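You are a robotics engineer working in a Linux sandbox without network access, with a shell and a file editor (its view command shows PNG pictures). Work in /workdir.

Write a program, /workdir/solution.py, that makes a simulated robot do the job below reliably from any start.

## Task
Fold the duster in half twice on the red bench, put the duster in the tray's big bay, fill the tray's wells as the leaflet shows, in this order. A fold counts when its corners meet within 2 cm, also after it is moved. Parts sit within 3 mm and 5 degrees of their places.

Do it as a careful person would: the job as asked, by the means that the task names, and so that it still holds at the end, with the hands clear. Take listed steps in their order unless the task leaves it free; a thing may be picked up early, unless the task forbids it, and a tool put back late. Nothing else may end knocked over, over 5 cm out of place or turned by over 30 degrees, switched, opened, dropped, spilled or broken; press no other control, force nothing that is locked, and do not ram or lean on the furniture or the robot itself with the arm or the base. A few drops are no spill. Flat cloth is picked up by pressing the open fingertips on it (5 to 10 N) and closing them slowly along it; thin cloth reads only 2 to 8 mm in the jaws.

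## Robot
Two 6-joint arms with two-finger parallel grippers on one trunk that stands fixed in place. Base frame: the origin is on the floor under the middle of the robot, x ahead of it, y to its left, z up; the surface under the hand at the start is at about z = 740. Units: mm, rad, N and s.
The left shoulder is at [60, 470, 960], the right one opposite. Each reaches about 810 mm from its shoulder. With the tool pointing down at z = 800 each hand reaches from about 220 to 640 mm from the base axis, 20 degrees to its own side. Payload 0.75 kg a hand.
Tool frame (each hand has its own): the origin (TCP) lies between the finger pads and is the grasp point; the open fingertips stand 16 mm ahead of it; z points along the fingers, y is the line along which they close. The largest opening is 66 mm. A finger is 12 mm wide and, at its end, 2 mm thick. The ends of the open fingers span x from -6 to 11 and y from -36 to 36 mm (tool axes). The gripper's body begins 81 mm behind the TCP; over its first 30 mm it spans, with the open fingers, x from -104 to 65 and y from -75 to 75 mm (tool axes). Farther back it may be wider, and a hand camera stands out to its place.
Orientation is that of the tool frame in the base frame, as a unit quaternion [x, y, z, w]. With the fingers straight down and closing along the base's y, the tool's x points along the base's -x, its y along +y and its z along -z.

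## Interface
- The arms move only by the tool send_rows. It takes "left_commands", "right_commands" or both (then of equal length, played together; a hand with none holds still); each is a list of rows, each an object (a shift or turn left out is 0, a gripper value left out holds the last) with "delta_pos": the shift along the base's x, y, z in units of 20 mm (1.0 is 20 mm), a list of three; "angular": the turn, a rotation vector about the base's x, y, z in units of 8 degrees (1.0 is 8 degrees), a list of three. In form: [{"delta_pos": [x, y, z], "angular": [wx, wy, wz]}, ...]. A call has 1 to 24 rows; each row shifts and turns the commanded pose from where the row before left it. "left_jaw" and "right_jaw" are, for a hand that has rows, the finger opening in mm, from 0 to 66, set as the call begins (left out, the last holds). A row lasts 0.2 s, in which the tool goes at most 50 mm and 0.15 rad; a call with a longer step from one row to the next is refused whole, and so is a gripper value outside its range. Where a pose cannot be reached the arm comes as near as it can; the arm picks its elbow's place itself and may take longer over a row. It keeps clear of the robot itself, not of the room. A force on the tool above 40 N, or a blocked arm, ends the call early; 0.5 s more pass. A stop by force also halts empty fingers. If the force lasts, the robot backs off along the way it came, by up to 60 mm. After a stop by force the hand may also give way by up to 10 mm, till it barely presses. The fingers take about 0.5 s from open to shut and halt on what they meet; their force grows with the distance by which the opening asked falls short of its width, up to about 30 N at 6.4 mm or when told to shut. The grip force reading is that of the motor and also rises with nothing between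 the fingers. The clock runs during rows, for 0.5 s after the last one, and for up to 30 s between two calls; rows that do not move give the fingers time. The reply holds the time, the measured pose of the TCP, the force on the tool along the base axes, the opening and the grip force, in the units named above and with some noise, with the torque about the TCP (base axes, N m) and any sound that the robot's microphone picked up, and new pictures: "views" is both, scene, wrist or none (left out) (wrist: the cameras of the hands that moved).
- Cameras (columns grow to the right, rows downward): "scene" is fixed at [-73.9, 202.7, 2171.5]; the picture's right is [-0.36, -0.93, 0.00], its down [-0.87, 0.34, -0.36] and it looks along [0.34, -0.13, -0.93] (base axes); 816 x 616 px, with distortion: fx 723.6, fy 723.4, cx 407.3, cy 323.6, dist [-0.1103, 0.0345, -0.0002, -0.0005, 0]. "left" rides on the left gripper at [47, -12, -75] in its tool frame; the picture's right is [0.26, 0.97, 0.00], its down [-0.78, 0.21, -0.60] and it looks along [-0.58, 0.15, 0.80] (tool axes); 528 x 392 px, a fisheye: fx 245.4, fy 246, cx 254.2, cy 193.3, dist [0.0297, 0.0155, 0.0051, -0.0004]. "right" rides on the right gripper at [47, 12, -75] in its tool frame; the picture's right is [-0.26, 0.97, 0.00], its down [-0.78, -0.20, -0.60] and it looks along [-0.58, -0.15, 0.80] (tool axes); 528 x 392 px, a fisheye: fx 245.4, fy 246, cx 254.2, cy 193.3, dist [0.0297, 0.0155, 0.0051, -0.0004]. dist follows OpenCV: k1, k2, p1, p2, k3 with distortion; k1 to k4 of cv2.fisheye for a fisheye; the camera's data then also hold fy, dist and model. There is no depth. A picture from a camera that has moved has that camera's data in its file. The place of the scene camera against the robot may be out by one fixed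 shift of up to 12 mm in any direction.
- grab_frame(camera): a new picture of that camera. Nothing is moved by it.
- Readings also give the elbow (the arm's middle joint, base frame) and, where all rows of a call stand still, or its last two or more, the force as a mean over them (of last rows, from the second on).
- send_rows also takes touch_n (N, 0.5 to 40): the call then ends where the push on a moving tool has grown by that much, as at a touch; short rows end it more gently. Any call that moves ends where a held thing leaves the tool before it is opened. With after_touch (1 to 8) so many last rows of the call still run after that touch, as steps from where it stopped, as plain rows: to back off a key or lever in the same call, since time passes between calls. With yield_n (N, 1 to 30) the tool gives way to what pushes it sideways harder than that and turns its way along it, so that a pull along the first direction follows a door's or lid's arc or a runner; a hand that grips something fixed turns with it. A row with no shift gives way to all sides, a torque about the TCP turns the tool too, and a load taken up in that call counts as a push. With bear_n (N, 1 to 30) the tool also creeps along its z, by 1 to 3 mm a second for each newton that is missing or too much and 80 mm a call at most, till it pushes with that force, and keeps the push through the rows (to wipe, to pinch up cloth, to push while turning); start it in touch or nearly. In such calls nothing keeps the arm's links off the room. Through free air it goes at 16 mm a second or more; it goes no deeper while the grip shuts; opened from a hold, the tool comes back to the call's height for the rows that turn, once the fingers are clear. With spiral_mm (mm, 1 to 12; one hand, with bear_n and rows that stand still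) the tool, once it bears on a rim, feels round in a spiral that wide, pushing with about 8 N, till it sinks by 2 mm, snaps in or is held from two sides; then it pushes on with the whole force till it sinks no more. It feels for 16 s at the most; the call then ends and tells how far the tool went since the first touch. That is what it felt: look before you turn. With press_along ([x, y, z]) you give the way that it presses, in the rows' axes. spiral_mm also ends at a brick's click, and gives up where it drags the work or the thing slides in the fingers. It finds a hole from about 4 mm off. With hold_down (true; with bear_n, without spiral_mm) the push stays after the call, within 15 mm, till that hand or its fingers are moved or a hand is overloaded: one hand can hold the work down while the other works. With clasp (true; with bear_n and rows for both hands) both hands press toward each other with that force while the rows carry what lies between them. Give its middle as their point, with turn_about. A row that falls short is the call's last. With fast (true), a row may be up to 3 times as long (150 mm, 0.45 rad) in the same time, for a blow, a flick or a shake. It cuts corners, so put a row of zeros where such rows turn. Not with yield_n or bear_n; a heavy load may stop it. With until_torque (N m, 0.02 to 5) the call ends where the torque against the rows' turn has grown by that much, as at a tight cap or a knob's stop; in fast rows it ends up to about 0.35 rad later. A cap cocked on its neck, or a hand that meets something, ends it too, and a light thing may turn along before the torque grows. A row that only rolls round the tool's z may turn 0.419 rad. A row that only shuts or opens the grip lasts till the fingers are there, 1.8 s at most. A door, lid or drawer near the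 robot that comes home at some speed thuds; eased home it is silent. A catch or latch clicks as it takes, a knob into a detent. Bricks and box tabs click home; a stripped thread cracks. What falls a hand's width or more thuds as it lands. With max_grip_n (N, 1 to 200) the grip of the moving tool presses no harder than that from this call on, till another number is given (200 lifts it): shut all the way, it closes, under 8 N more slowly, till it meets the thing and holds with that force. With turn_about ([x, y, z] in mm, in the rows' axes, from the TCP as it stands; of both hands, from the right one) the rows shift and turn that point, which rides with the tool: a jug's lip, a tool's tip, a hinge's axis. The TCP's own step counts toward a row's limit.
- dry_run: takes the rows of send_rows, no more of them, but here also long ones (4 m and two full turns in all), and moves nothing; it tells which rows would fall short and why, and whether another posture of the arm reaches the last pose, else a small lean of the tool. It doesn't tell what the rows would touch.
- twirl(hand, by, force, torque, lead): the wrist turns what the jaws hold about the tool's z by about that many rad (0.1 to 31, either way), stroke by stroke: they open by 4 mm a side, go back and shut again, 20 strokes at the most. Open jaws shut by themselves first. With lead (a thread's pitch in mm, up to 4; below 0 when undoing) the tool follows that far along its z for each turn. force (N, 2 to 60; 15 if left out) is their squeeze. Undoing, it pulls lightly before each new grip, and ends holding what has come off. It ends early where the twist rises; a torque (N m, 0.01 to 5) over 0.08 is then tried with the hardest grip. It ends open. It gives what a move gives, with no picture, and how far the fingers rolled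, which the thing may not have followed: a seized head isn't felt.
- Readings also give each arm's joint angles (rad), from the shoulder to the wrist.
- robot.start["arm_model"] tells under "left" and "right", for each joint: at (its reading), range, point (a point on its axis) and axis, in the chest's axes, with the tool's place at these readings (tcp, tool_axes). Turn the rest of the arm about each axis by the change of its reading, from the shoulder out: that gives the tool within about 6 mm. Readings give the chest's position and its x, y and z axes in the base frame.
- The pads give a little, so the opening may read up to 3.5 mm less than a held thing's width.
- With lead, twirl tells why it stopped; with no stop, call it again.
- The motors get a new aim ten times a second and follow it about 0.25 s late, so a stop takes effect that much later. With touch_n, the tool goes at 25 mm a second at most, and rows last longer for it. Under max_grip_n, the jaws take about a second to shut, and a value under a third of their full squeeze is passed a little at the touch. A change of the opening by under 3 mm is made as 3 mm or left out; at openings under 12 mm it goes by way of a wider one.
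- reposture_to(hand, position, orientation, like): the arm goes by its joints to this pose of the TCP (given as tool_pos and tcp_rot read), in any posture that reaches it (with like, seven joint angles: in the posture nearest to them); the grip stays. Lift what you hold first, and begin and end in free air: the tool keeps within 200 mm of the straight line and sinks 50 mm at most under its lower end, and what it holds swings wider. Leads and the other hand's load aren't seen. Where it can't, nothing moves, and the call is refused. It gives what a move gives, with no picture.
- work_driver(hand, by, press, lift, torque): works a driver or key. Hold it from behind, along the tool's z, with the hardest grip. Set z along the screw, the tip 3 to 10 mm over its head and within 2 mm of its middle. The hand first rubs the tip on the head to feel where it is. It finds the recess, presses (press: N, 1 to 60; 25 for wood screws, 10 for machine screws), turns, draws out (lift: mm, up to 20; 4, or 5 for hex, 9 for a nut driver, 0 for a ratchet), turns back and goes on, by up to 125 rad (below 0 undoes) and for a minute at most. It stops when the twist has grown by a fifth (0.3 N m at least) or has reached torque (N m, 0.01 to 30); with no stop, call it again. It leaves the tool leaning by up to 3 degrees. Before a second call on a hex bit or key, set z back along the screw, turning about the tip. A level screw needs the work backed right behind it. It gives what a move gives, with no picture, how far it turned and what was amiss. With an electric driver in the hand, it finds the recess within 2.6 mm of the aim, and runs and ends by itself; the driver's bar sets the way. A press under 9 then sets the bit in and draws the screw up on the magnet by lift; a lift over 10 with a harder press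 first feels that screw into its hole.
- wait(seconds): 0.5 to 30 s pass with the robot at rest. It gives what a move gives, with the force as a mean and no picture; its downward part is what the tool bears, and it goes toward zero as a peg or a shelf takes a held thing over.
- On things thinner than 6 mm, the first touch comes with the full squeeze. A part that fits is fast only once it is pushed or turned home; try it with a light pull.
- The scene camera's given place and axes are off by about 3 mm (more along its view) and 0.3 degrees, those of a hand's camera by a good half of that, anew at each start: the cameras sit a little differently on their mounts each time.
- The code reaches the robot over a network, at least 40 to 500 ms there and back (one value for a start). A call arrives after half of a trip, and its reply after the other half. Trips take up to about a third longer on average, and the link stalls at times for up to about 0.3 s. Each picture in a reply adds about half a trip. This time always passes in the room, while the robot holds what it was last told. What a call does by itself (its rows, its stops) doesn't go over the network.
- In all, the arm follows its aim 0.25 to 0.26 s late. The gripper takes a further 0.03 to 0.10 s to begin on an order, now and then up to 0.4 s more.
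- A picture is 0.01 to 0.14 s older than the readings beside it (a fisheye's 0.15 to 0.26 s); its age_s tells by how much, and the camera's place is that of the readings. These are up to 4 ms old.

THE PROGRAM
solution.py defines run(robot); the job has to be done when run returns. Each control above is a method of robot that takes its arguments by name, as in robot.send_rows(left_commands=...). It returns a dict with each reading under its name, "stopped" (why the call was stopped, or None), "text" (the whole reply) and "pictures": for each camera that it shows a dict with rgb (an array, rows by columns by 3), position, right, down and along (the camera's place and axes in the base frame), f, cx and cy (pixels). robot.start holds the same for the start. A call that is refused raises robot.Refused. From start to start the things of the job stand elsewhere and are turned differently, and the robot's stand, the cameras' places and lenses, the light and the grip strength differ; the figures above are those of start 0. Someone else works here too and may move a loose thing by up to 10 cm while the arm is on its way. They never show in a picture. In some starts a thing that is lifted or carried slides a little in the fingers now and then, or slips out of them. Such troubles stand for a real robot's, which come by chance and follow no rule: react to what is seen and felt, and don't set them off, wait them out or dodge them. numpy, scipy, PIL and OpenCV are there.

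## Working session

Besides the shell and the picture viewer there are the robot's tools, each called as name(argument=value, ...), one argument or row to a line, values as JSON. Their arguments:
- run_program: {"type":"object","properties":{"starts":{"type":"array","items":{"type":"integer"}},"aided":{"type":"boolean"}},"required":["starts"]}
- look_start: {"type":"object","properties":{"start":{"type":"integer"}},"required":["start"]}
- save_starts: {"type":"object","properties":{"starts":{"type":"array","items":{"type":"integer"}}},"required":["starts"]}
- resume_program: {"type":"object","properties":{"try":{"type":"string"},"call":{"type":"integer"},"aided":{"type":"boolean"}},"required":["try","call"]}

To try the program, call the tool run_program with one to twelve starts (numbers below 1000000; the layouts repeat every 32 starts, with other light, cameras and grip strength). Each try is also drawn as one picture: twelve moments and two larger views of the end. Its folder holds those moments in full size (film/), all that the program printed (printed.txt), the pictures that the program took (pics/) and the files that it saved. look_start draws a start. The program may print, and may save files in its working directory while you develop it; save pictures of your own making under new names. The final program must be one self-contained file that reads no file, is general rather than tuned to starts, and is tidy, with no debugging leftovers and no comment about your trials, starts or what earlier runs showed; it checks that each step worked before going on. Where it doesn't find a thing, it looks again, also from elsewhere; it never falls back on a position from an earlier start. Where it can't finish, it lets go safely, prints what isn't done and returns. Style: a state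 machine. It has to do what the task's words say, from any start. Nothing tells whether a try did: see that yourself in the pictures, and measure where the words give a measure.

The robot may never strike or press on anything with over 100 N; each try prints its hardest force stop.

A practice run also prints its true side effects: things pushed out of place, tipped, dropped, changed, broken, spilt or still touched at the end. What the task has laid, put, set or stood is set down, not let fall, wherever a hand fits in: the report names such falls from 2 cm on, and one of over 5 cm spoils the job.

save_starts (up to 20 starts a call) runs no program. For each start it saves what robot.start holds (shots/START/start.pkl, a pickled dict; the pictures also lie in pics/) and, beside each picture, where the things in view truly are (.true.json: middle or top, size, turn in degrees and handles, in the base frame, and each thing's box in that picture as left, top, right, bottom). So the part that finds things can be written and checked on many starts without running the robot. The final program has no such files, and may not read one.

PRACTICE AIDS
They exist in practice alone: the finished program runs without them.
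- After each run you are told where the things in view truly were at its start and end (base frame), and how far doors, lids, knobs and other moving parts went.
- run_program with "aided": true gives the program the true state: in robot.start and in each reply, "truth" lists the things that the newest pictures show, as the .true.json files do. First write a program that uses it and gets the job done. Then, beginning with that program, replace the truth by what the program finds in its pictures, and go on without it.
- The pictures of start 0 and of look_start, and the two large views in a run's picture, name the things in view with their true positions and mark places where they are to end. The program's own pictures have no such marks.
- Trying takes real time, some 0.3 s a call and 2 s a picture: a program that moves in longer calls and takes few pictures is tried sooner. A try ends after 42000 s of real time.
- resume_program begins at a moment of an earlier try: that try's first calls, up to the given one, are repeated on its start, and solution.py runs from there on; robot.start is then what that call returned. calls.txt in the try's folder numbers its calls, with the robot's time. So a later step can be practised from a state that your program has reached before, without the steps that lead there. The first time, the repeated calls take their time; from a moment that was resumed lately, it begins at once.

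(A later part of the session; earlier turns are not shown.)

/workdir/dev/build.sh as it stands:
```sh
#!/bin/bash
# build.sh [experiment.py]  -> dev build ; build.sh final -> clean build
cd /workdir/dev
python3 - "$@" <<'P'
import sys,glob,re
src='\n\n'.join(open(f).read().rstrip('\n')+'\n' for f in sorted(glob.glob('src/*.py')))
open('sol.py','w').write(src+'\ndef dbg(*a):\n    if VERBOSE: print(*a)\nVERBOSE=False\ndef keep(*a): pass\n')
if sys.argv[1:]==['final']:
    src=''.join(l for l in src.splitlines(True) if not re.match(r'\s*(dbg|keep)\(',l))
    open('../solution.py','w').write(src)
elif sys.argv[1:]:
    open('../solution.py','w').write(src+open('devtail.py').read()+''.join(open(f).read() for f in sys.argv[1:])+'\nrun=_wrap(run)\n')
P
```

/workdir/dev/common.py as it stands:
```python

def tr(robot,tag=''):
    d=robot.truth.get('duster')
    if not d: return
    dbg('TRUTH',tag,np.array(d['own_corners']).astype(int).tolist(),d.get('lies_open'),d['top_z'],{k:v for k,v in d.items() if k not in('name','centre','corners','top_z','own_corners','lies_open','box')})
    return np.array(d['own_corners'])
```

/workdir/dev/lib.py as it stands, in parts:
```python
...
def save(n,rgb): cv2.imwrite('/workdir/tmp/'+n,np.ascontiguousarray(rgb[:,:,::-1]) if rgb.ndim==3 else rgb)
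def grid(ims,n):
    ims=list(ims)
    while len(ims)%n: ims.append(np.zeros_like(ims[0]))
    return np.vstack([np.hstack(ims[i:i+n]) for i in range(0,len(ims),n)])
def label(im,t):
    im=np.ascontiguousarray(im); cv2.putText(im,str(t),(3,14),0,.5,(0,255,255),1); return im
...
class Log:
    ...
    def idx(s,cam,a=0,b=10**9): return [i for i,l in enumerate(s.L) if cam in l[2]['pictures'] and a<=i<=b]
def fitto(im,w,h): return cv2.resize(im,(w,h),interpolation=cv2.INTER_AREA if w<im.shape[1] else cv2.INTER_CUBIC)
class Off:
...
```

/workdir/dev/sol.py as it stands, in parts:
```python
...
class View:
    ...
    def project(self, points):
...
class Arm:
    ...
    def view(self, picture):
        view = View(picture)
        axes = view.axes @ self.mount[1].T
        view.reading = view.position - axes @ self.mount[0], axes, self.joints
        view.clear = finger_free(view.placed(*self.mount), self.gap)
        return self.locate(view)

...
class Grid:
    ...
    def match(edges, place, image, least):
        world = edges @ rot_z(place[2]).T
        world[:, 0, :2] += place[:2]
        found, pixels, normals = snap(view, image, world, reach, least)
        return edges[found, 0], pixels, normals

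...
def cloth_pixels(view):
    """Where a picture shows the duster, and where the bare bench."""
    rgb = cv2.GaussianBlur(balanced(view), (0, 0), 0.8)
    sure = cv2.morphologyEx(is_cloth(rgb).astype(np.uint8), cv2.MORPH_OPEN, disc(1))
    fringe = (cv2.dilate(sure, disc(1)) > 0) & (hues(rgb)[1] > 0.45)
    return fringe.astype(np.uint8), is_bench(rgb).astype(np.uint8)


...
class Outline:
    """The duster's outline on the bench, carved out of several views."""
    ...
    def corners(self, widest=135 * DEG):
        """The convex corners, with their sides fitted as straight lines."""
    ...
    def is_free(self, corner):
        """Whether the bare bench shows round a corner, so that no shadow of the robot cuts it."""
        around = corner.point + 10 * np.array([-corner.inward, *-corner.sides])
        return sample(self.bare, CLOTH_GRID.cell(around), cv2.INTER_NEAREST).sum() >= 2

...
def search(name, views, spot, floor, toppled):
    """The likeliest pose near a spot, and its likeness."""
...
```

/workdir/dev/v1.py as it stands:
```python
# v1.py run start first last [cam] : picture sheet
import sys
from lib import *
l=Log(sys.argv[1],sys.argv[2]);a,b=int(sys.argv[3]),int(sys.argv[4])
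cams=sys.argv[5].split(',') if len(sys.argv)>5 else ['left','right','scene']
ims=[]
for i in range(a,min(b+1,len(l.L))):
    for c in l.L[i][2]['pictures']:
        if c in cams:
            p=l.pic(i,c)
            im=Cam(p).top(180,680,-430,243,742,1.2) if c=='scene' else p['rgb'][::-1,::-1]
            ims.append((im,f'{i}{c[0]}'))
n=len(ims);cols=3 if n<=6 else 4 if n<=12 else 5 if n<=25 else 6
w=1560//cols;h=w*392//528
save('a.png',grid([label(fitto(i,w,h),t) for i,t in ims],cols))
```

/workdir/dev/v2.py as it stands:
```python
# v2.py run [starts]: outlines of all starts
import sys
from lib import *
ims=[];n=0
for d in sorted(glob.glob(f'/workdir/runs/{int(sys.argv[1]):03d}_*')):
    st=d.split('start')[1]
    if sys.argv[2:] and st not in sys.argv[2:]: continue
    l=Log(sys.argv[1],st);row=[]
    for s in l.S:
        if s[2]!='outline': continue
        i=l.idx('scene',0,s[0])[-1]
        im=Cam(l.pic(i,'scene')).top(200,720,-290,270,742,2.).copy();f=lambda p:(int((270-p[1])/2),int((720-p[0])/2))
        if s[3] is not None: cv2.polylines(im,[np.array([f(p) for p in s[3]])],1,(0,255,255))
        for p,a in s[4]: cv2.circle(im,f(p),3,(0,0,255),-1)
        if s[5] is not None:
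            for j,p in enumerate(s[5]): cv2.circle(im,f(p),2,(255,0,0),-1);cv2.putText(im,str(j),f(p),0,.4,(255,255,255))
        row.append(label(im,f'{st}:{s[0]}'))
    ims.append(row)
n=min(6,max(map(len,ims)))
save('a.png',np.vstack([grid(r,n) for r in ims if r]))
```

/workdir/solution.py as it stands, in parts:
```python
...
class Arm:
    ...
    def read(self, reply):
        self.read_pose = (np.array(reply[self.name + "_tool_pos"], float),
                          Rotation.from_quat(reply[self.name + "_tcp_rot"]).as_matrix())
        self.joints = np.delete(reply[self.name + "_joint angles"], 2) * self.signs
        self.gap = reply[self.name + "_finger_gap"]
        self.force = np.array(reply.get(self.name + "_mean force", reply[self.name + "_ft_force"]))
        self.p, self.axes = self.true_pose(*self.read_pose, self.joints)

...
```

```bash
cd /workdir/dev; ./build.sh common.py exp7.py; python3 -c "import ast;ast.parse(open('/workdir/solution.py').read())"; python3 -m pyflakes ../solution.py 2>/dev/null | head
```

```text
(no output)
```

run_program(
  starts=[1,10,24,26,5,21],
  aided=true,
)

```text
start 1: the program ran to its end; ended at 474 s after 233 calls; force stops 1, the hardest at 45 N; side effects: none; picture: runs/014_start1/film.png
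truly, at the start (base frame, mm): duster middle [446.0, 19.0, 756.0], its own corners [[381.0, 109.0, 741.0], [427.0, 23.0, 740.0], [535.0, -111.0, 741.0], [404.0, 47.0, 755.0]], 25% lying open; red bench top [590.0, 0.0, 740.0], turned -90.0 degrees; tray's big bay top [531.0, -305.0, 748.0], turned -90.0 degrees; oil bottle middle [349.0, 535.0, 785.0], turned -66.0 degrees; beeswax tin middle [296.0, 302.0, 758.0], turned 84.0 degrees; soap bottle middle [503.0, 524.0, 785.0], turned -138.0 degrees; black filler stick middle [569.0, 447.0, 768.0], turned 129.0 degrees; red filler stick middle [766.0, 416.0, 768.0], turned 10.0 degrees; cream filler stick middle [461.0, 318.0, 768.0], turned -81.0 degrees; cork rubber middle [309.0, 435.0, 765.0], turned -19.0 degrees; wooden kit tray middle [468.0, -305.0, 756.0], turned -90.0 degrees
truly, at the end (base frame, mm): duster middle [549.0, 69.0, 748.0], its own corners [[620.0, 101.0, 757.0], [393.0, 111.0, 741.0], [452.0, 178.0, 742.0], [620.0, 106.0, 763.0]], 39% lying open; red bench top [590.0, 0.0, 740.0], turned -90.0 degrees; tray's big bay top [531.0, -305.0, 748.0], turned -90.0 degrees; oil bottle middle [349.0, 535.0, 785.0], turned -66.0 degrees; beeswax tin middle [296.0, 302.0, 758.0], turned 84.0 degrees; soap bottle middle [503.0, 524.0, 785.0], turned -138.0 degrees; black filler stick middle [569.0, 447.0, 768.0], turned 129.0 degrees; red filler stick middle [766.0, 416.0, 768.0], turned 10.0 degrees; cream filler stick middle [461.0, 318.0, 768.0], turned -81.0 degrees; cork rubber middle [309.0, 435.0, 765.0], turned -19.0 degrees; wooden kit tray middle [468.0, -305.0, 756.0], turned -90.0 degrees
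uble("the folded duster lies out of reach")
<run_path>.Trouble: the folded duster lies out of reach

start 10: the program ran to its end; ended at 150 s after 73 calls; force stops 0; side effects: care cloth is still touched; picture: runs/014_start10/film.png
truly, at the start (base frame, mm): duster middle [499.0, 65.0, 754.0], its own corners [[416.0, 141.0, 741.0], [467.0, 45.0, 741.0], [614.0, -48.0, 741.0], [439.0, 87.0, 763.0]], 28% lying open; red bench top [590.0, 0.0, 740.0], turned -90.0 degrees; tray's big bay top [531.0, -305.0, 748.0], turned -90.0 degrees; oil bottle middle [689.0, 176.0, 785.0], turned 150.0 degrees; beeswax tin middle [459.0, 516.0, 758.0], turned 24.0 degrees; soap bottle middle [603.0, 443.0, 785.0], turned 72.0 degrees; black filler stick middle [543.0, 288.0, 768.0], turned -166.0 degrees; red filler stick middle [363.0, 277.0, 768.0], turned 127.0 degrees; cream filler stick middle [579.0, 365.0, 768.0], turned 99.0 degrees; cork rubber middle [664.0, 379.0, 765.0], turned -111.0 degrees; wooden kit tray middle [468.0, -305.0, 756.0], turned -90.0 degrees
truly, at the end (base frame, mm): duster middle [500.0, 4.0, 749.0], its own corners [[555.0, 213.0, 806.0], [343.0, 34.0, 761.0], [489.0, -171.0, 752.0], [409.0, -28.0, 741.0]], 54% lying open; red bench top [590.0, 0.0, 740.0], turned -90.0 degrees; tray's big bay top [531.0, -305.0, 748.0], turned -90.0 degrees; oil bottle middle [689.0, 176.0, 785.0], turned 150.0 degrees; beeswax tin middle [459.0, 516.0, 758.0], turned 24.0 degrees; soap bottle middle [603.0, 443.0, 785.0], turned 72.0 degrees; black filler stick middle [543.0, 288.0, 768.0], turned -166.0 degrees; red filler stick middle [363.0, 277.0, 768.0], turned 127.0 degrees; cream filler stick middle [579.0, 365.0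, 768.0], turned 99.0 degrees; cork rubber middle [664.0, 379.0, 765.0], turned -111.0 degrees; wooden kit tray middle [468.0, -305.0, 756.0], turned -90.0 degrees
of the duster trails within reach")
<run_path>.Trouble: no corner of the duster trails within reach

start 24: the program ran to its end; ended at 564 s after 265 calls; force stops 0; side effects: none; picture: runs/014_start24/film.png
truly, at the start (base frame, mm): duster middle [451.0, 9.0, 758.0], its own corners [[377.0, 108.0, 741.0], [442.0, 40.0, 741.0], [514.0, -133.0, 741.0], [383.0, 34.0, 747.0]], 27% lying open; red bench top [590.0, 0.0, 740.0], turned -90.0 degrees; tray's big bay top [531.0, -305.0, 748.0], turned -90.0 degrees; oil bottle middle [587.0, 505.0, 785.0], turned 15.0 degrees; beeswax tin middle [322.0, 267.0, 758.0], turned 168.0 degrees; soap bottle middle [384.0, 448.0, 785.0], turned -89.0 degrees; black filler stick middle [712.0, 379.0, 768.0], turned 149.0 degrees; red filler stick middle [492.0, 252.0, 768.0], turned 163.0 degrees; cream filler stick middle [612.0, 178.0, 768.0], turned 69.0 degrees; cork rubber middle [630.0, 272.0, 765.0], turned 65.0 degrees; wooden kit tray middle [468.0, -305.0, 756.0], turned -90.0 degrees
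truly, at the end (base frame, mm): duster middle [407.0, 5.0, 744.0], its own corners [[353.0, -146.0, 750.0], [356.0, -154.0, 742.0], [321.0, 147.0, 741.0], [333.0, 148.0, 743.0]], 46% lying open; red bench top [590.0, 0.0, 740.0], turned -90.0 degrees; tray's big bay top [531.0, -305.0, 748.0], turned -90.0 degrees; oil bottle middle [587.0, 505.0, 785.0], turned 15.0 degrees; beeswax tin middle [322.0, 267.0, 758.0], turned 168.0 degrees; soap bottle middle [384.0, 448.0, 785.0], turned -89.0 degrees; black filler stick middle [712.0, 379.0, 768.0], turned 149.0 degrees; red filler stick middle [503.0, 292.0, 768.0], turned 158.0 degrees; cream filler stick middle [564.0, 352.0, 768.0], turned 76.0 degrees; cork rubber middle [630.0, 272.0, 765.0], turned 65.0 degrees; wooden kit tray middle [468.0, -305.0, 756.0], turned -90.0 degrees
 raise Trouble("the duster is not where it was")
<run_path>.Trouble: the duster is not where it was

start 26: the program ran to its end; ended at 119 s after 58 calls; force stops 0; side effects: care cloth is still touched; picture: runs/014_start26/film.png
truly, at the start (base frame, mm): duster middle [457.0, 16.0, 755.0], its own corners [[454.0, 121.0, 741.0], [462.0, 9.0, 741.0], [518.0, -122.0, 744.0], [423.0, 57.0, 741.0]], 24% lying open; red bench top [590.0, 0.0, 740.0], turned -90.0 degrees; tray's big bay top [531.0, -305.0, 748.0], turned -90.0 degrees; oil bottle middle [310.0, 277.0, 785.0], turned -172.0 degrees; beeswax tin middle [637.0, 425.0, 758.0], turned -25.0 degrees; soap bottle middle [734.0, 329.0, 785.0], turned 58.0 degrees; red filler stick middle [385.0, 264.0, 768.0], turned -122.0 degrees; cream filler stick middle [552.0, 263.0, 768.0], turned -63.0 degrees; cork rubber middle [392.0, 422.0,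 765.0], turned -34.0 degrees; wooden kit tray middle [468.0, -305.0, 756.0], turned -90.0 degrees
truly, at the end (base frame, mm): duster middle [565.0, -93.0, 858.0], its own corners [[506.0, -54.0, 741.0], [578.0, -107.0, 741.0], [594.0, -112.0, 860.0], [501.0, -80.0, 808.0]], 10% lying open; red bench top [590.0, 0.0, 740.0], turned -90.0 degrees; tray's big bay top [531.0, -305.0, 748.0], turned -90.0 degrees; oil bottle middle [310.0, 277.0, 785.0], turned -172.0 degrees; beeswax tin middle [637.0, 425.0, 758.0], turned -25.0 degrees; soap bottle middle [734.0, 329.0, 785.0], turned 58.0 degrees; black filler stick middle [449.0, 508.0, 768.0], turned 47.0 degrees; red filler stick middle [385.0, 264.0, 768.0], turned -122.0 degrees; cream filler stick middle [552.0, 263.0, 768.0], turned -63.0 degrees; cork rubber middle [392.0, 422.0, 765.0], turned -34.0 degrees; wooden kit tray middle [468.0, -305.0, 756.0], turned -90.0 degrees; kit leaflet middle [810.0, -304.0, 873.0], turned -92.0 degrees
of the duster trails within reach")
<run_path>.Trouble: no corner of the duster trails within reach

start 5: the program ran to its end; ended at 175 s after 107 calls; force stops 1, the hardest at 40 N; side effects: care cloth is still touched; picture: runs/014_start5/film.png
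truly, at the start (base frame, mm): duster middle [592.0, 29.0, 756.0], its own corners [[552.0, 136.0, 741.0], [588.0, 42.0, 741.0], [671.0, -122.0, 741.0], [517.0, 56.0, 741.0]], 30% lying open; red bench top [640.0, 0.0, 740.0], turned -90.0 degrees; tray's big bay top [581.0, -305.0, 748.0], turned -90.0 degrees; oil bottle middle [447.0, 431.0, 785.0], turned -155.0 degrees; beeswax tin middle [666.0, 414.0, 758.0], turned -17.0 degrees; soap bottle middle [567.0, 413.0, 785.0], turned 164.0 degrees; black filler stick middle [423.0, 226.0, 768.0], turned 161.0 degrees; red filler stick middle [379.0, 504.0, 768.0], turned -71.0 degrees; cream filler stick middle [472.0, 175.0, 768.0], turned 56.0 degrees; cork rubber middle [694.0, 305.0, 765.0], turned 119.0 degrees; wooden kit tray middle [518.0, -305.0, 756.0], turned -90.0 degrees
truly, at the end (base frame, mm): duster middle [525.0, 23.0, 750.0], its own corners [[561.0, 208.0, 804.0], [398.0, 88.0, 743.0], [529.0, -184.0, 741.0], [416.0, -28.0, 742.0]], 46% lying open; red bench top [640.0, 0.0, 740.0], turned -90.0 degrees; tray's big bay top [581.0, -305.0, 748.0], turned -90.0 degrees; oil bottle middle [447.0, 431.0, 785.0], turned -155.0 degrees; beeswax tin middle [666.0, 414.0, 758.0], turned -17.0 degrees; soap bottle middle [567.0, 413.0, 785.0], turned 164.0 degrees; black filler stick middle [431.0, 301.0, 768.0], turned 155.0 degrees; cream filler stick middle [512.0, 299.0, 768.0], turned 69.0 degrees; cork rubber middle [694.0, 305.0, 765.0], turned 119.0 degrees; wooden kit tray middle [518.0, -305.0, 756.0], turned -90.0 degrees
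 raise Trouble("the duster is not where it was")
<run_path>.Trouble: the duster is not where it was

start 21: the program ran to its end; ended at 165 s after 94 calls; force stops 0; side effects: care cloth is still touched; picture: runs/014_start21/film.png
truly, at the start (base frame, mm): duster middle [623.0, -59.0, 757.0], its own corners [[571.0, 30.0, 741.0], [616.0, -45.0, 741.0], [713.0, -195.0, 741.0], [572.0, -4.0, 768.0]], 25% lying open; red bench top [640.0, -50.0, 740.0], turned -90.0 degrees; tray's big bay top [581.0, -355.0, 748.0], turned -90.0 degrees; oil bottle middle [707.0, 234.0, 785.0], turned 40.0 degrees; beeswax tin middle [457.0, 79.0, 758.0], turned 98.0 degrees; soap bottle middle [686.0, 149.0, 785.0], turned 84.0 degrees; black filler stick middle [498.0, 291.0, 768.0], turned -166.0 degrees; red filler stick middle [344.0, 390.0, 768.0], turned -56.0 degrees; cream filler stick middle [428.0, 244.0, 768.0], turned 144.0 degrees; cork rubber middle [359.0, 288.0, 765.0], turned 159.0 degrees; wooden kit tray middle [518.0, -355.0, 756.0], turned -90.0 degrees
truly, at the end (base frame, mm): duster middle [588.0, -106.0, 845.0], its own corners [[519.0, -58.0, 741.0], [584.0, -58.0, 741.0], [639.0, -154.0, 920.0], [547.0, -146.0, 787.0]], 12% lying open; red bench top [640.0, -50.0, 740.0], turned -90.0 degrees; tray's big bay top [581.0, -355.0, 748.0], turned -90.0 degrees; oil bottle middle [707.0, 234.0, 785.0], turned 40.0 degrees; beeswax tin middle [429.0, 344.0, 758.0], turned 160.0 degrees; soap bottle middle [628.0, 264.0, 785.0], turned 53.0 degrees; black filler stick middle [498.0, 291.0, 768.0], turned -166.0 degrees; red filler stick middle [344.0, 390.0, 768.0], turned -56.0 degrees; cream filler stick middle [428.0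, 244.0, 768.0], turned 144.0 degrees; cork rubber middle [359.0, 288.0, 765.0], turned 159.0 degrees; wooden kit tray middle [518.0, -355.0, 756.0], turned -90.0 degrees; kit leaflet middle [861.0, -413.0, 873.0], turned -88.0 degrees
of the duster trails within reach")
<run_path>.Trouble: no corner of the duster trails within reach
```

```bash
cd /workdir/dev; python3 v2.py 14; for s in 1 24; do echo == $s; grep -v "find\|coarse\|fine\|^ *[0-9\[-].*\]$" ../runs/014_start$s/log.txt | cut -c1-230 | tail -n +2 | head -90; done
```

```text
== 1
[51]    TRUTH pinched [[381, 109, 741], [427, 23, 740], [558, -115, 741], [400, 45, 755]] 0.25 [68. 38.] 
[57]    TRUTH  [[498, -8, 741], [543, -37, 741], [586, -167, 919], [550, -121, 818]] 0.13 [54.] 
[57] nearest corner [493.9  -0.9 742. ] 83.38
[59]    close look left (array([-1.6, -1.8,  0. ]), 82)
[64]    TRUTH pinched [[491, -6, 750], [532, -29, 758], [593, -167, 919], [550, -123, 819]] 0.12 [48.] 
[73]    TRUTH  [[559, 191, 802], [526, 133, 781], [512, -151, 742], [426, 2, 741]] 0.34 [70.] 
[73] nearest corner [419.6   6.3 742. ] 109.48
[75]    close look right (array([-1.4,  2.6,  0. ]), 95)
[80]    TRUTH pinched [[559, 191, 802], [525, 133, 780], [510, -150, 742], [424, 5, 751]] 0.34 [] 
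[93]    TRUTH  [[611, 148, 747], [318, 164, 741], [303, -147, 744], [606, -95, 742]] 0.84 [] 
[95]    close look left (array([ 1.1, -0.8,  0. ]), 96)
[96]    close look right (array([ 0.6, -1.1,  0. ]), 91)
[102]    TRUTH pinched [[608, 170, 744], [321, 164, 773], [312, -135, 769], [601, -112, 742]] 0.87 [] 
[109]    TRUTH free [[322, 171, 741], [367, 170, 832], [366, -122, 827], [348, -132, 756]] 0.47 [] 
[116]    TRUTH free [[322, 172, 741], [368, 171, 833], [367, -121, 828], [346, -133, 756]] 0.47 [] 
[128]    TRUTH  [[325, 173, 742], [597, 174, 771], [589, -126, 742], [349, -133, 757]] 0.89 [] 
[131]    close look left (array([-14.7,   5.8,   0. ]), 113)
[132]    close look right (array([0.9, 0.8, 0. ]), 90)
[138]    TRUTH pinched [[342, 160, 744], [587, 183, 791], [577, -108, 742], [344, -122, 757]] 0.83 [] 
[146]    TRUTH free [[366, -101, 810], [355, 159, 839], [353, 173, 748], [362, -140, 741]] 0.42 [] 
[153]    TRUTH free [[368, -102, 810], [355, 159, 838], [352, 172, 751], [362, -139, 741]] 0.42 [] 
[165]    TRUTH  [[637, -123, 763], [576, 164, 744], [360, 170, 755], [369, -139, 741]] 0.81 [] 
[167]    close look left (array([ 0.3, -5.2,  0. ]), 94)
[168]    close look right (array([-6.3,  0.6,  0. ]), 103)
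[174]    TRUTH pinched [[595, -139, 744], [559, 160, 743], [362, 160, 767], [363, -139, 765]] 0.76 [] 
[181]    TRUTH free [[327, -122, 741], [345, 187, 745], [367, 166, 829], [358, -129, 826]] 0.45 [] 
[184]    TRUTH free [[327, -122, 741], [345, 187, 745], [376, 176, 797], [353, -121, 793]] 0.46 [58. 62.] 
[188]    TRUTH placed [[326, -123, 741], [345, 186, 741], [348, 178, 756], [327, -119, 753]] 0.46 [13. 17.] 
[192]    TRUTH released [[325, -125, 741], [345, 187, 741], [338, 177, 746], [330, -123, 742]] 0.47 [ 5. 13.] 
[197]    TRUTH  [[325, -125, 741], [345, 187, 741], [338, 177, 746], [330, -123, 742]] 0.47 [ 5. 13.] 
[199]    close look left (array([ 0.6, -7.2,  0. ]), 155)
[200]    close look right (array([-0.8,  1.7,  0. ]), 88)
[203]    >> stopped in row 1 (right hand): the force on the tool passed its limit at 45 N (the readings are from after the stop); the commanded pose is now the measured one
[206]    TRUTH pinched [[338, -124, 741], [335, 173, 741], [327, 162, 746], [334, -118, 777]] 0.42 [37. 14.] 
[214]    TRUTH free [[374, 71, 802], [418, 69, 773], [435, 172, 744], [353, 86, 825]] 0.20 [53. 35.] 
[221]    TRUTH free [[374, 71, 803], [408, 121, 741], [443, 173, 745], [353, 86, 826]] 0.21 [35. 63.] 
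[228] FOLD2 False
[233]    TRUTH  [[620, 101, 757], [393, 111, 741], [452, 178, 742], [620, 106, 763]] 0.39 [8.] 
[233] TRUTH  [[620, 101, 757], [393, 111, 741], [452, 178, 742], [620, 106, 763]] 0.39 785.00 {}
[233] Traceback (most recent call last):
  File "solution.py", line 1936, in run
    try: main(_Rec(robot))
         ~~~~^^^^^^^^^^^^^
  File "solution.py", line 1990, in run
    cloth(g,site,o)
    ~~~~~^^^^^^^^^^
  File "solution.py", line 1977, in cloth
    second(g,site,o)
    ~~~~~~^^^^^^^^^^
  File "solution.py", line 1982, in second
    stow(g,site,min(o.corners(),key=lambda k:norm(k.point-C)))
    ~~~~^^^^^^^^^^^^^^^^^^^^^^^^^^^^^^^^^^^^^^^^^^^^^^^^^^^^^^
  File "solution.py", line 1351, in stow
    raise Trouble("the folded duster lies out of reach")
<run_path>.Trouble: the folded duster lies out of reach

== 24
[50] grasp red filler stick left 16.80 18.00 [-0.4  1.2 -0.2] -17.08 10.00
[67] grasp cream filler stick left 16.80 18.00 [ 2.4 -0.5  0.8] -19.47 10.00
[82]    TRUTH pinched [[378, 108, 741], [442, 40, 741], [502, -135, 741], [376, 29, 742]] 0.28 [67.] 
[88]    TRUTH  [[389, -78, 741], [536, -22, 741], [573, -105, 896], [550, -107, 792]] 0.22 [] 
[88] nearest corner [385.7 -77.7 742. ] 88.43
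[90]    close look left None
[95]    TRUTH pinched [[399, -72, 752], [537, -22, 741], [573, -105, 896], [551, -110, 792]] 0.20 [] 
[105]    TRUTH  [[560, 199, 804], [342, 46, 742], [480, -142, 741], [398, -34, 742]] 0.52 [] 
[105] nearest corner [333.1  49.3 742. ] 97.90
[107]    close look right (array([-1.1,  4.5,  0. ]), 102)
[112]    TRUTH pinched [[560, 199, 804], [346, 45, 772], [462, -136, 742], [390, -26, 742]] 0.48 [] 
[124]    TRUTH  [[579, 158, 753], [658, -108, 751], [354, -131, 741], [410, 23, 759]] 0.59 [] 
[126]    close look left (array([ 0.2, -1.5,  0. ]), 94)
[127]    close look right (array([7.1, 0.4, 0. ]), 54)
[133]    TRUTH pinched [[672, 140, 752], [634, -96, 771], [364, -129, 751], [410, 24, 761]] 0.62 [] 
[141]    TRUTH free [[336, -100, 746], [384, -117, 846], [361, 166, 809], [379, 203, 741]] 0.42 [] 
[148]    TRUTH free [[330, -95, 746], [384, -118, 847], [359, 165, 809], [381, 207, 741]] 0.43 [] 
[161]    TRUTH  [[339, -96, 745], [631, -114, 770], [594, 173, 746], [381, 211, 741]] 0.87 [] 
[163]    close look left (array([-13.2,  -9.9,   0. ]), 100)
[164]    close look right (array([ 1.6, -1. ,  0. ]), 107)
[170]    TRUTH pinched [[337, -95, 773], [618, -110, 769], [581, 172, 747], [376, 208, 761]] 0.80 [] 
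[177]    TRUTH free [[365, -135, 837], [383, -170, 744], [317, 131, 741], [369, 172, 822]] 0.45 [] 
[184]    TRUTH free [[367, -136, 836], [378, -166, 745], [321, 138, 741], [368, 170, 822]] 0.45 [] 
[196]    TRUTH  [[683, -129, 744], [377, -171, 745], [329, 137, 741], [622, 174, 752]] 0.97 [] 
[198]    close look left (array([-0.8,  0.8,  0. ]), 87)
[199]    close look right (array([-4.6,  2.8,  0. ]), 90)
[205]    TRUTH pinched [[674, -134, 746], [392, -152, 783], [328, 140, 760], [605, 174, 753]] 0.88 [] 
[212]    TRUTH free [[323, -94, 746], [380, -119, 841], [366, 172, 821], [393, 212, 741]] 0.44 [] 
[219]    TRUTH free [[320, -93, 747], [381, -120, 843], [366, 172, 819], [387, 213, 741]] 0.45 [] 
[231]    TRUTH  [[335, -97, 745], [624, -116, 775], [595, 177, 747], [383, 217, 741]] 0.88 [] 
[233]    close look left (array([-11.3,  -5.5,   0. ]), 92)
[234]    close look right (array([ 0.1, -1.6,  0. ]), 98)
[240]    TRUTH pinched [[337, -92, 764], [620, -110, 772], [578, 179, 746], [387, 208, 758]] 0.78 [] 
[247]    TRUTH free [[368, -131, 823], [356, -154, 741], [328, 154, 741], [376, 168, 820]] 0.46 [] 
[250]    TRUTH free [[386, -144, 792], [356, -154, 741], [328, 153, 741], [365, 146, 785]] 0.45 [60. 58.] 
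[254]    TRUTH placed [[359, -148, 751], [356, -154, 741], [326, 150, 741], [340, 144, 745]] 0.45 [12. 16.] 
[258]    TRUTH released [[353, -146, 750], [356, -154, 742], [321, 147, 741], [333, 148, 743]] 0.46 [12. 12.] 
[263]    TRUTH  [[353, -146, 750], [356, -154, 742], [321, 147, 741], [333, 148, 743]] 0.46 [12. 12.] 
[265]    close look left None
[265] Traceback (most recent call last):
  File "solution.py", line 1936, in run
    try: main(_Rec(robot))
         ~~~~^^^^^^^^^^^^^
  File "solution.py", line 1990, in run
    cloth(g,site,o)
    ~~~~~^^^^^^^^^^
  File "solution.py", line 1977, in cloth
    second(g,site,o)
    ~~~~~~^^^^^^^^^^
  File "solution.py", line 1979, in second
    hold=take_side(g,site,o.sides(DUSTER/2,30),56,3)
  File "solution.py", line 1251, in take_side
    offsets = pinch(rig, site, poses, dict(zip(rig.arms, side[1:])), gap, plies)
  File "solution.py", line 1104, in pinch
    raise Trouble("the duster is not where it was")
<run_path>.Trouble: the duster is not where it was
```

View /workdir/tmp/a.png

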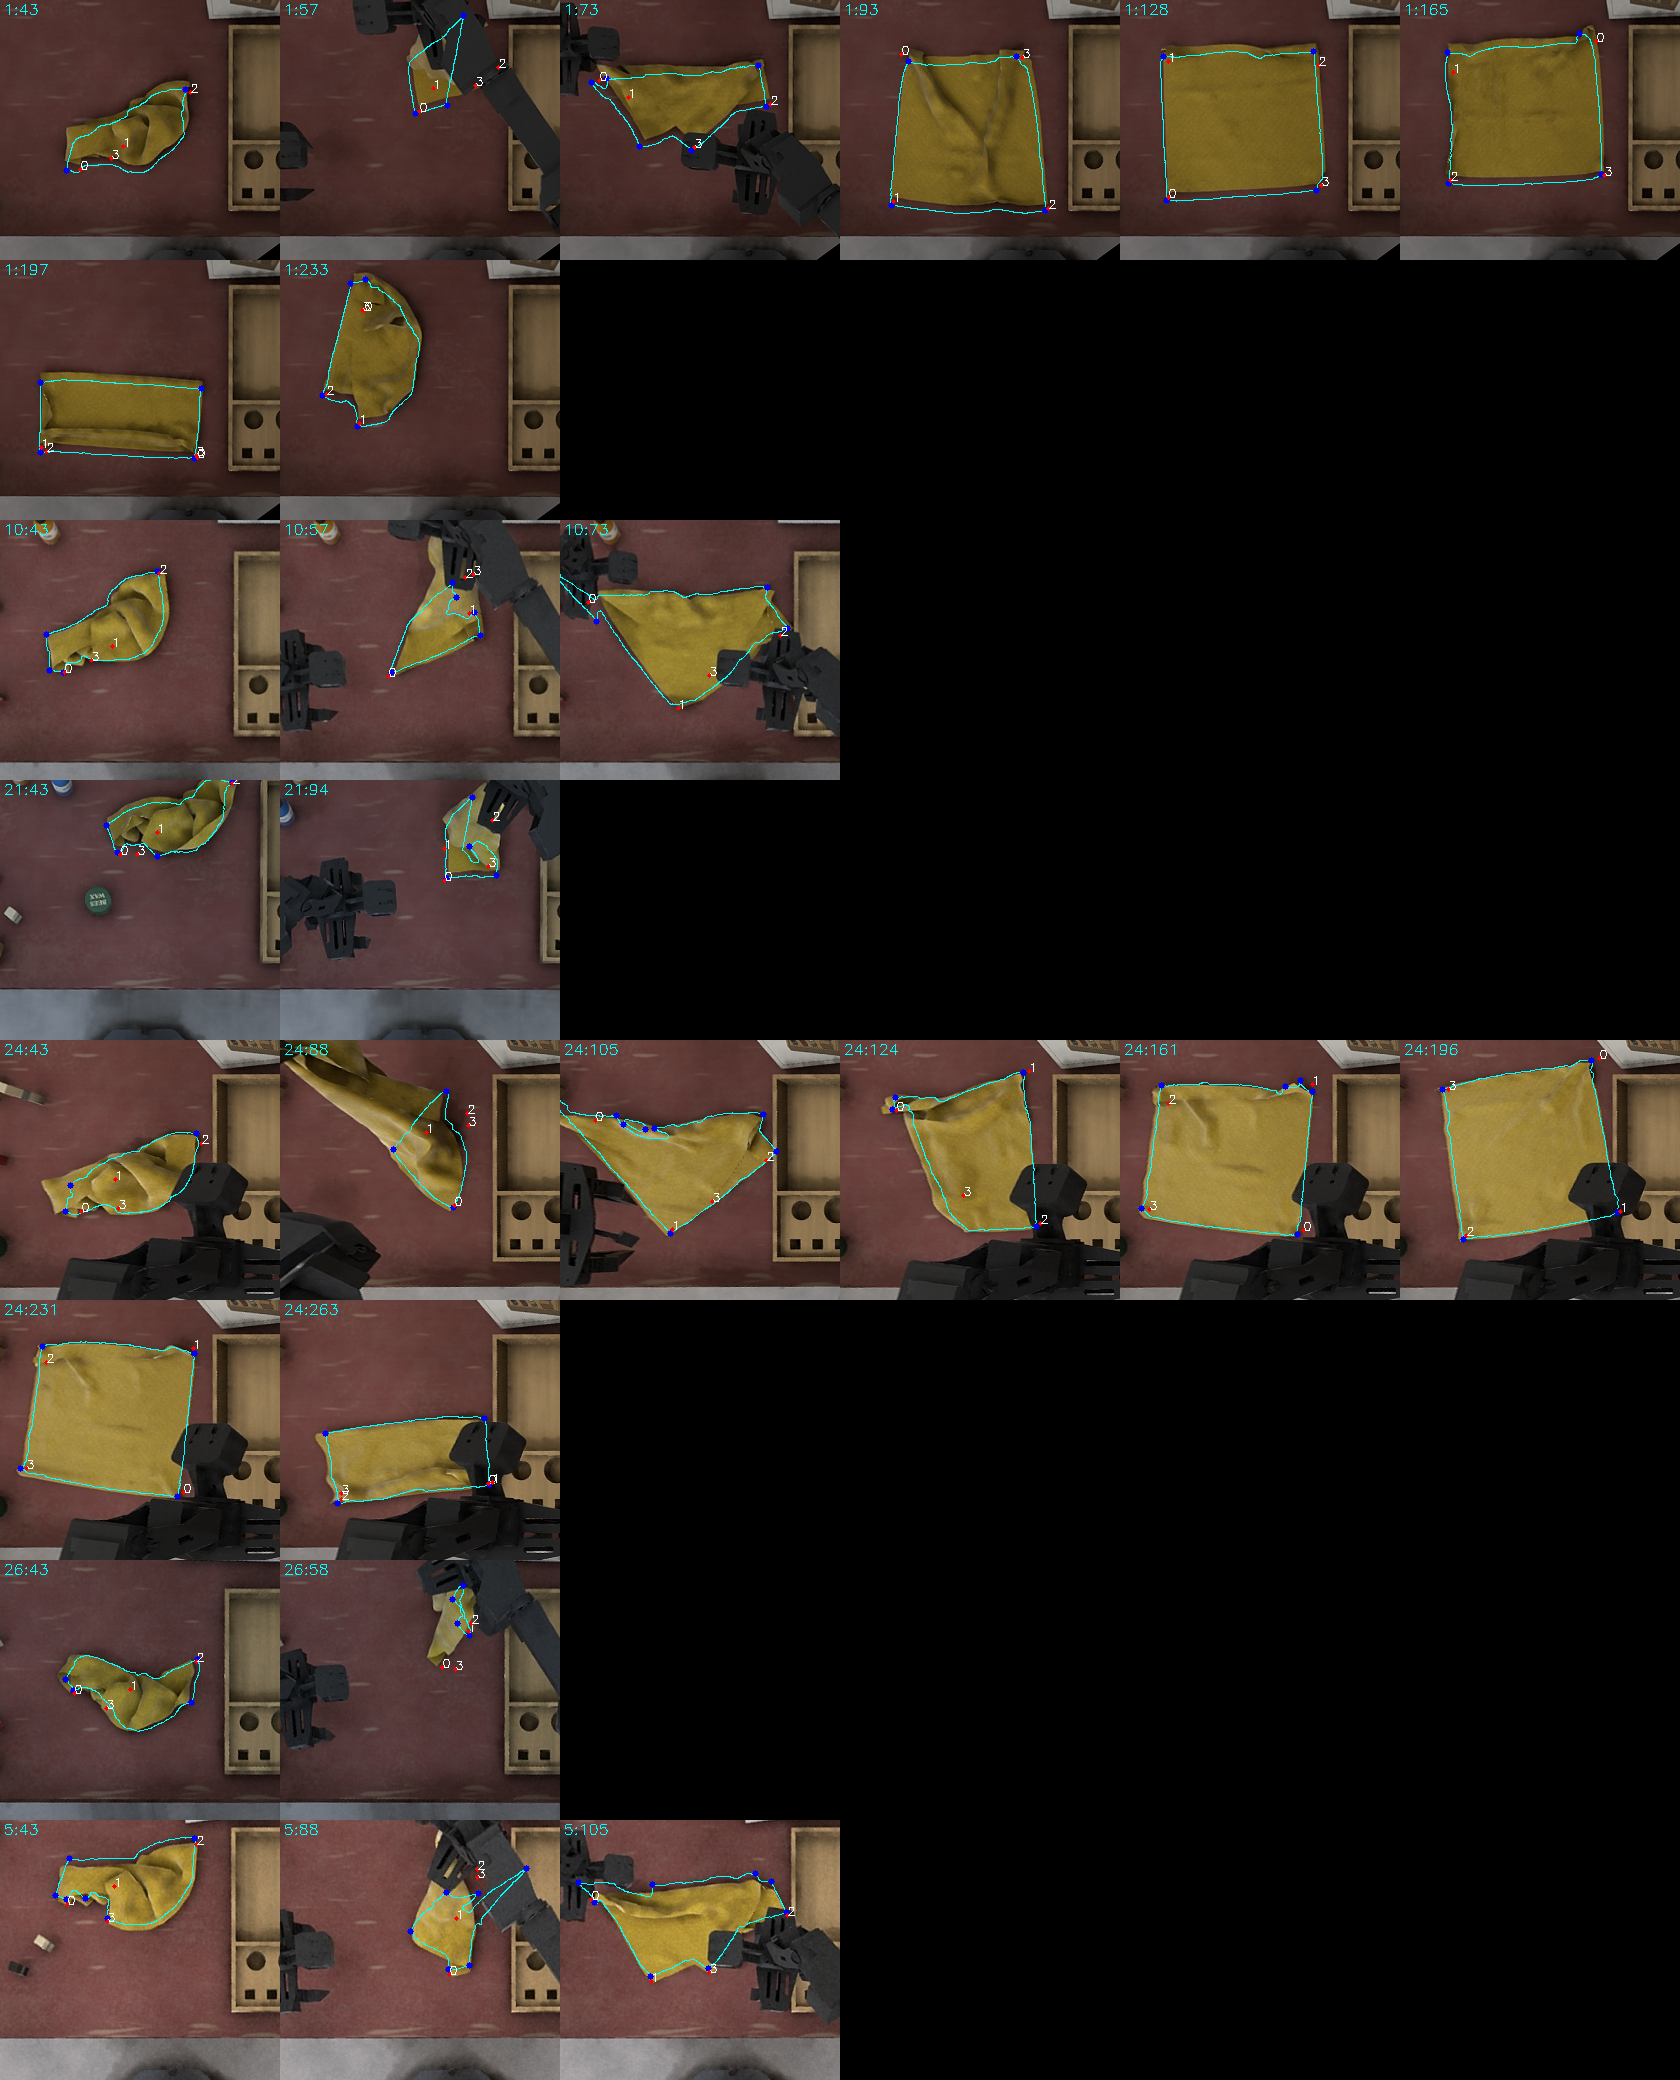

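```bash
cd /workdir/dev; cat > lg.py <<'E'
# lg.py run start [a] [b] [exclude-regex]
import sys,re,glob
r,s=sys.argv[1:3];a=int(sys.argv[3]) if len(sys.argv)>3 else 0;b=int(sys.argv[4]) if len(sys.argv)>4 else 10**9
ex=sys.argv[5] if len(sys.argv)>5 else 'ZZZZ'
for l in open(f'/workdir/runs/{int(r):03d}_start{s}/log.txt'):
    m=re.match(r'\[(\d+)\] ',l)
    if m: i=int(m[1])
    if a<=i<=b and not re.search(r'\] (find|coarse|fine) |~~~|\^\^\^|'+ex,l) and (m or 'Error' in l or 'Trouble:' in l or 'line' in l): print(re.sub(r' +',' ',l.rstrip()).replace('array','').replace('np.float64','').replace(', ',',')[:260])
E
python3 lg.py 14 5 88 120; python3 lg.py 14 10 43 80;  python3 lg.py 14 1 93 116; python3 lg.py 14 1 184 206;python3 lg.py 14 24 263
```

```text
[88] TRUTH [[412,-69,741],[523,-82,742],[621,-125,905],[606,-125,788]] 0.19 []
[88] nearest corner [421.7 -67.4 742. ] 93.71
[90] close look left (([-2.8,-1.6,0. ]),84)
[92] pressed [('left',-30,29,([ 1.8,-5. ,2.5]),([-11.6,15.4,13.3]),([-24.3,3.8,0. ]))]
[93] >> stopped in row 1 (left hand): the force on the tool passed its limit at 40 N (the readings are from after the stop); the commanded pose is now the measured one
[95] pinched [2.0] ['']
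[95] TRUTH pinched [[408,-62,753],[523,-82,742],[621,-127,905],[613,-130,789]] 0.19 []
[105] TRUTH [[561,208,804],[398,88,743],[529,-184,741],[416,-28,742]] 0.46 []
[105] nearest corner [407.6 89.2 742. ] 109.77
[107] close look right None
[107] Traceback (most recent call last):
 File "solution.py",line 1936,in run
 File "solution.py",line 1990,in run
 File "solution.py",line 1973,in cloth
 File "solution.py",line 1337,in shake_out
 File "solution.py",line 1297,in pinch_nearest_corner
 File "solution.py",line 1104,in pinch
<run_path>.Trouble: the duster is not where it was
[43] see 0.30 [162.5 248.5] [(414,143,119),(616,-45,84),(490,176,103),(419,170,88)]
[43] TRUTH [[416,141,741],[467,45,741],[614,-48,741],[439,87,763]] 0.28 [63. 55.]
[44] first grip right [540.6 -45.1 742. ]
[48] pressed [('right',83,29,([4.7,3.3,5.2]),([-7.9,-6.2,11.8]),([-4.1,4.4,0. ]))]
[51] pinched [1.8] ['']
[51] TRUTH pinched [[416,141,741],[467,45,741],[622,-51,741],[429,72,748]] 0.28 [47.]
[57] TRUTH [[407,53,748],[534,-108,741],[605,-100,894],[612,-117,785]] 0.21 []
[57] nearest corner [414.8 47.7 742. ] 46.99
[59] close look left (([-4.5,2.3,0. ]),45)
[61] pressed [('left',-42,0,([-0.2,-0.6,-1.7]),([-9. ,9.6,11.7]),([-20.2,0.5,0. ]))]
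[64] pinched [1.6] ['']
[64] TRUTH pinched [[408,52,766],[533,-108,742],[605,-101,894],[607,-119,784]] 0.21 []
[73] TRUTH [[555,213,806],[343,34,761],[489,-171,752],[409,-28,741]] 0.54 []
[73] Traceback (most recent call last):
 File "solution.py",line 1936,in run
 File "solution.py",line 1990,in run
 File "solution.py",line 1973,in cloth
 File "solution.py",line 1337,in shake_out
 File "solution.py",line 1295,in pinch_nearest_corner
<run_path>.Trouble: no corner of the duster trails within reach
[93] see 0.94 [311.4 313.4] [(299,-141,88),(607,-82,128),(597,132,104),(309,167,97)]
[93] TRUTH [[611,148,747],[318,164,741],[303,-147,744],[606,-95,742]] 0.84 []
[93] take side 2 2 1.80 0.60 [309.6 167.9 742. ] [ 299. -141.8 742. ]
[95] close look left (([ 1.1,-0.8,0. ]),96)
[96] close look right (([ 0.6,-1.1,0. ]),91)
[98] pressed [('left',-52,1,([ 2.4,-2.1,-1.4]),([-2. ,3.4,15.9]),([-23.4,-0.8,0. ])),('right',52,0,([ 0.1,-0.4,-1. ]),([ -9.4,-12.4,21.6]),([-19.8,0.3,0. ]))]
[102] pinched [1.9,1.7] ['','']
[102] TRUTH pinched [[608,170,744],[321,164,773],[312,-135,769],[601,-112,742]] 0.87 []
[109] free corners [(([314.3,173.2,742. ]),87),(([ 338.5,-121.7,742. ]),132)]
[109] TRUTH free [[322,171,741],[367,170,832],[366,-122,827],[348,-132,756]] 0.47 []
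[116] free corners [(([314.1,174.3,742. ]),88),(([ 336.3,-124. ,742. ]),130)]
[116] TRUTH free [[322,172,741],[368,171,833],[367,-121,828],[346,-133,756]] 0.47 []
[184] free corners [(([336.6,189.4,742. ]),89),(([ 322.4,-118.3,742. ]),81)]
[184] TRUTH free [[327,-122,741],[345,187,745],[376,176,797],[353,-121,793]] 0.46 [58. 62.]
[188] placed [([348.1,170. ,743.7]),([339.3,-99.5,744.7])] [0,0] ['','']
[188] TRUTH placed [[326,-123,741],[345,186,741],[348,178,756],[327,-119,753]] 0.46 [13. 17.]
[192] released ['','']
[192] TRUTH released [[325,-125,741],[345,187,741],[338,177,746],[330,-123,742]] 0.47 [ 5. 13.]
[197] see 0.51 [148.4 321.1] [(322,-119,97),(462,-132,90),(474,189,97),(335,188,74)]
[197] TRUTH [[325,-125,741],[345,187,741],[338,177,746],[330,-123,742]] 0.47 [ 5. 13.]
[197] take side 2 2 4.45 0.40 [ 322.6 -119.9 742. ] [ 462.2 -132.2 742. ]
[199] close look left (([ 0.6,-7.2,0. ]),155)
[200] close look right (([-0.8,1.7,0. ]),88)
[202] pressed [('left',-104,43,([ 2.4,-5.3,4.6]),([-4.1,7.3,9.6]),([ 11.4,-15.6,0. ])),('right',107,29,([1.4,0.2,3.6]),([-14.2,-15.3,23.7]),([-18.2,-6.8,0. ]))]
[203] >> stopped in row 1 (right hand): the force on the tool passed its limit at 45 N (the readings are from after the stop); the commanded pose is now the measured one
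[206] pinched [2.4,26.9] ['','']
[206] TRUTH pinched [[338,-124,741],[335,173,741],[327,162,746],[334,-118,777]] 0.42 [37. 14.]
[263] see 0.50 [150. 321.2] [(350,-149,93),(482,-139,97),(452,179,85),(313,154,84)]
[263] TRUTH [[353,-146,750],[356,-154,742],[321,147,741],[333,148,743]] 0.46 [12. 12.]
[263] take side 2 2 3.58 0.30 [452.6 179.6 742. ] [313.8 154.7 742. ]
[265] close look left None
[265] Traceback (most recent call last):
 File "solution.py",line 1936,in run
 File "solution.py",line 1990,in run
 File "solution.py",line 1977,in cloth
 File "solution.py",line 1979,in second
 File "solution.py",line 1251,in take_side
 File "solution.py",line 1104,in pinch
<run_path>.Trouble: the duster is not where it was
```

```bash
cd /workdir/dev; cat > v3.py <<'E'
# v3.py run start:idx[,idx] ... : picture + outline for these views
import sys
from lib import *
import sol
ims=[]
for a in sys.argv[2:]:
    st,ii=a.split(':');o=Off(sys.argv[1],st);vs=[o.view(int(i)) for i in ii.split(',')]
    v=vs[0];im=v.rgb.copy()
    c,b=sol.cloth_pixels(v);ov=im.copy();ov[(c>0)&(v.clear>0)]=(255,255,0);ov[(b>0)&(v.clear>0)]=(255,0,0)
    im=cv2.addWeighted(im,.75,ov,.25,0)
    try:
        O=sol.Outline(vs,o.site)
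        cv2.polylines(im,[v.project(O.points).astype(np.int32)],1,(0,255,255))
        for k in O.corners(): cv2.circle(im,tuple(v.project(k.point).astype(int).tolist()),4,(0,255,0) if O.is_free(k) else (0,0,255),-1)
    except sol.Trouble as e: print(e)
    ims.append(label(fitto(im[::-1,::-1] if v.fisheye else im,528,392),a))
save('a.png',grid(ims,3))
E
./build.sh; python3 v3.py 14 5:107 24:265 1:199 10:72,73 21:93,94 26:57,58
```

```text
(no output)
```

View /workdir/tmp/a.png

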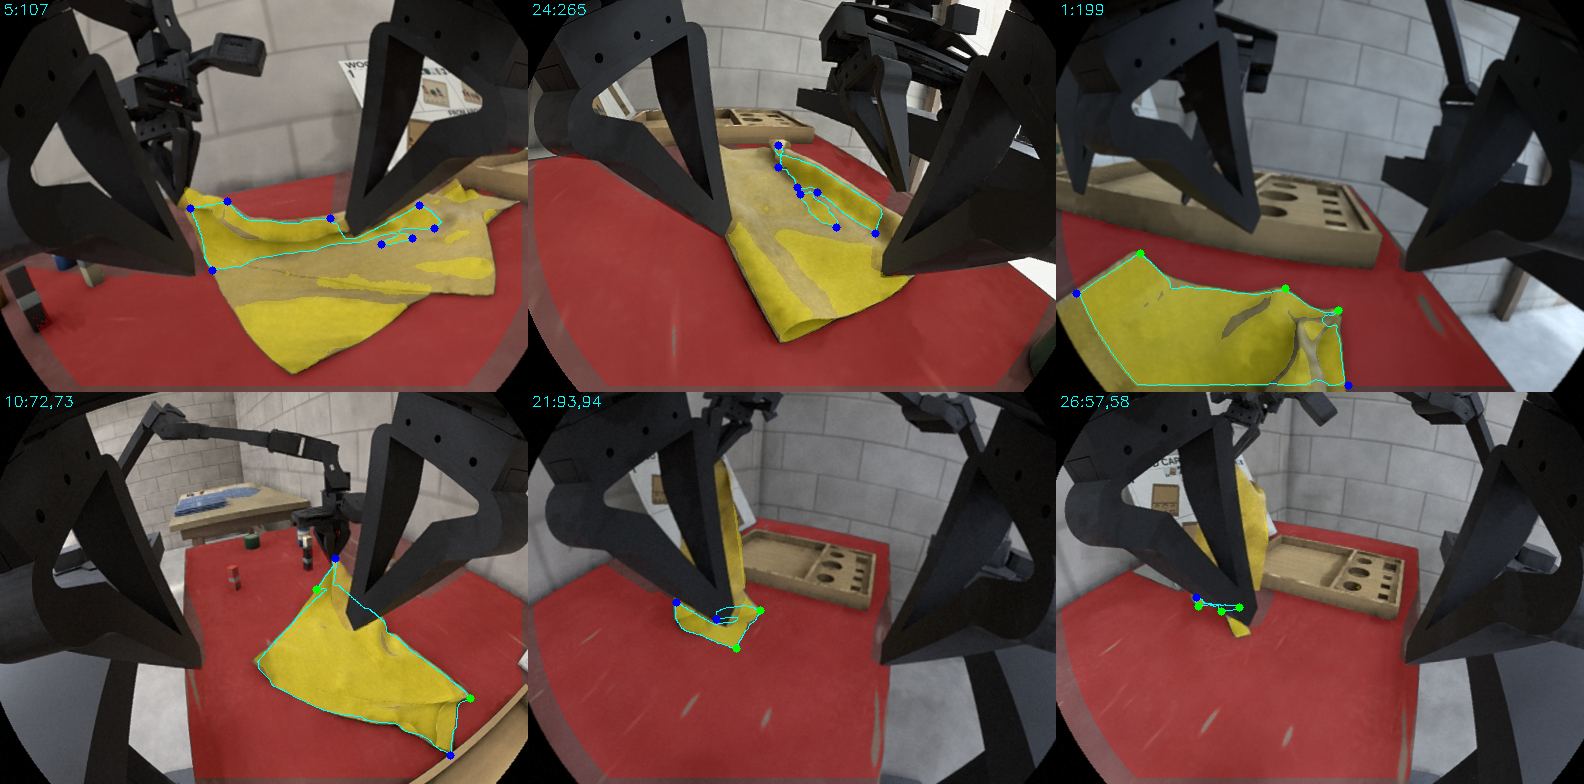

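```bash
cd /workdir/dev; python3 v1.py 14 1 166 196 left,right
```

```text
(no output)
```

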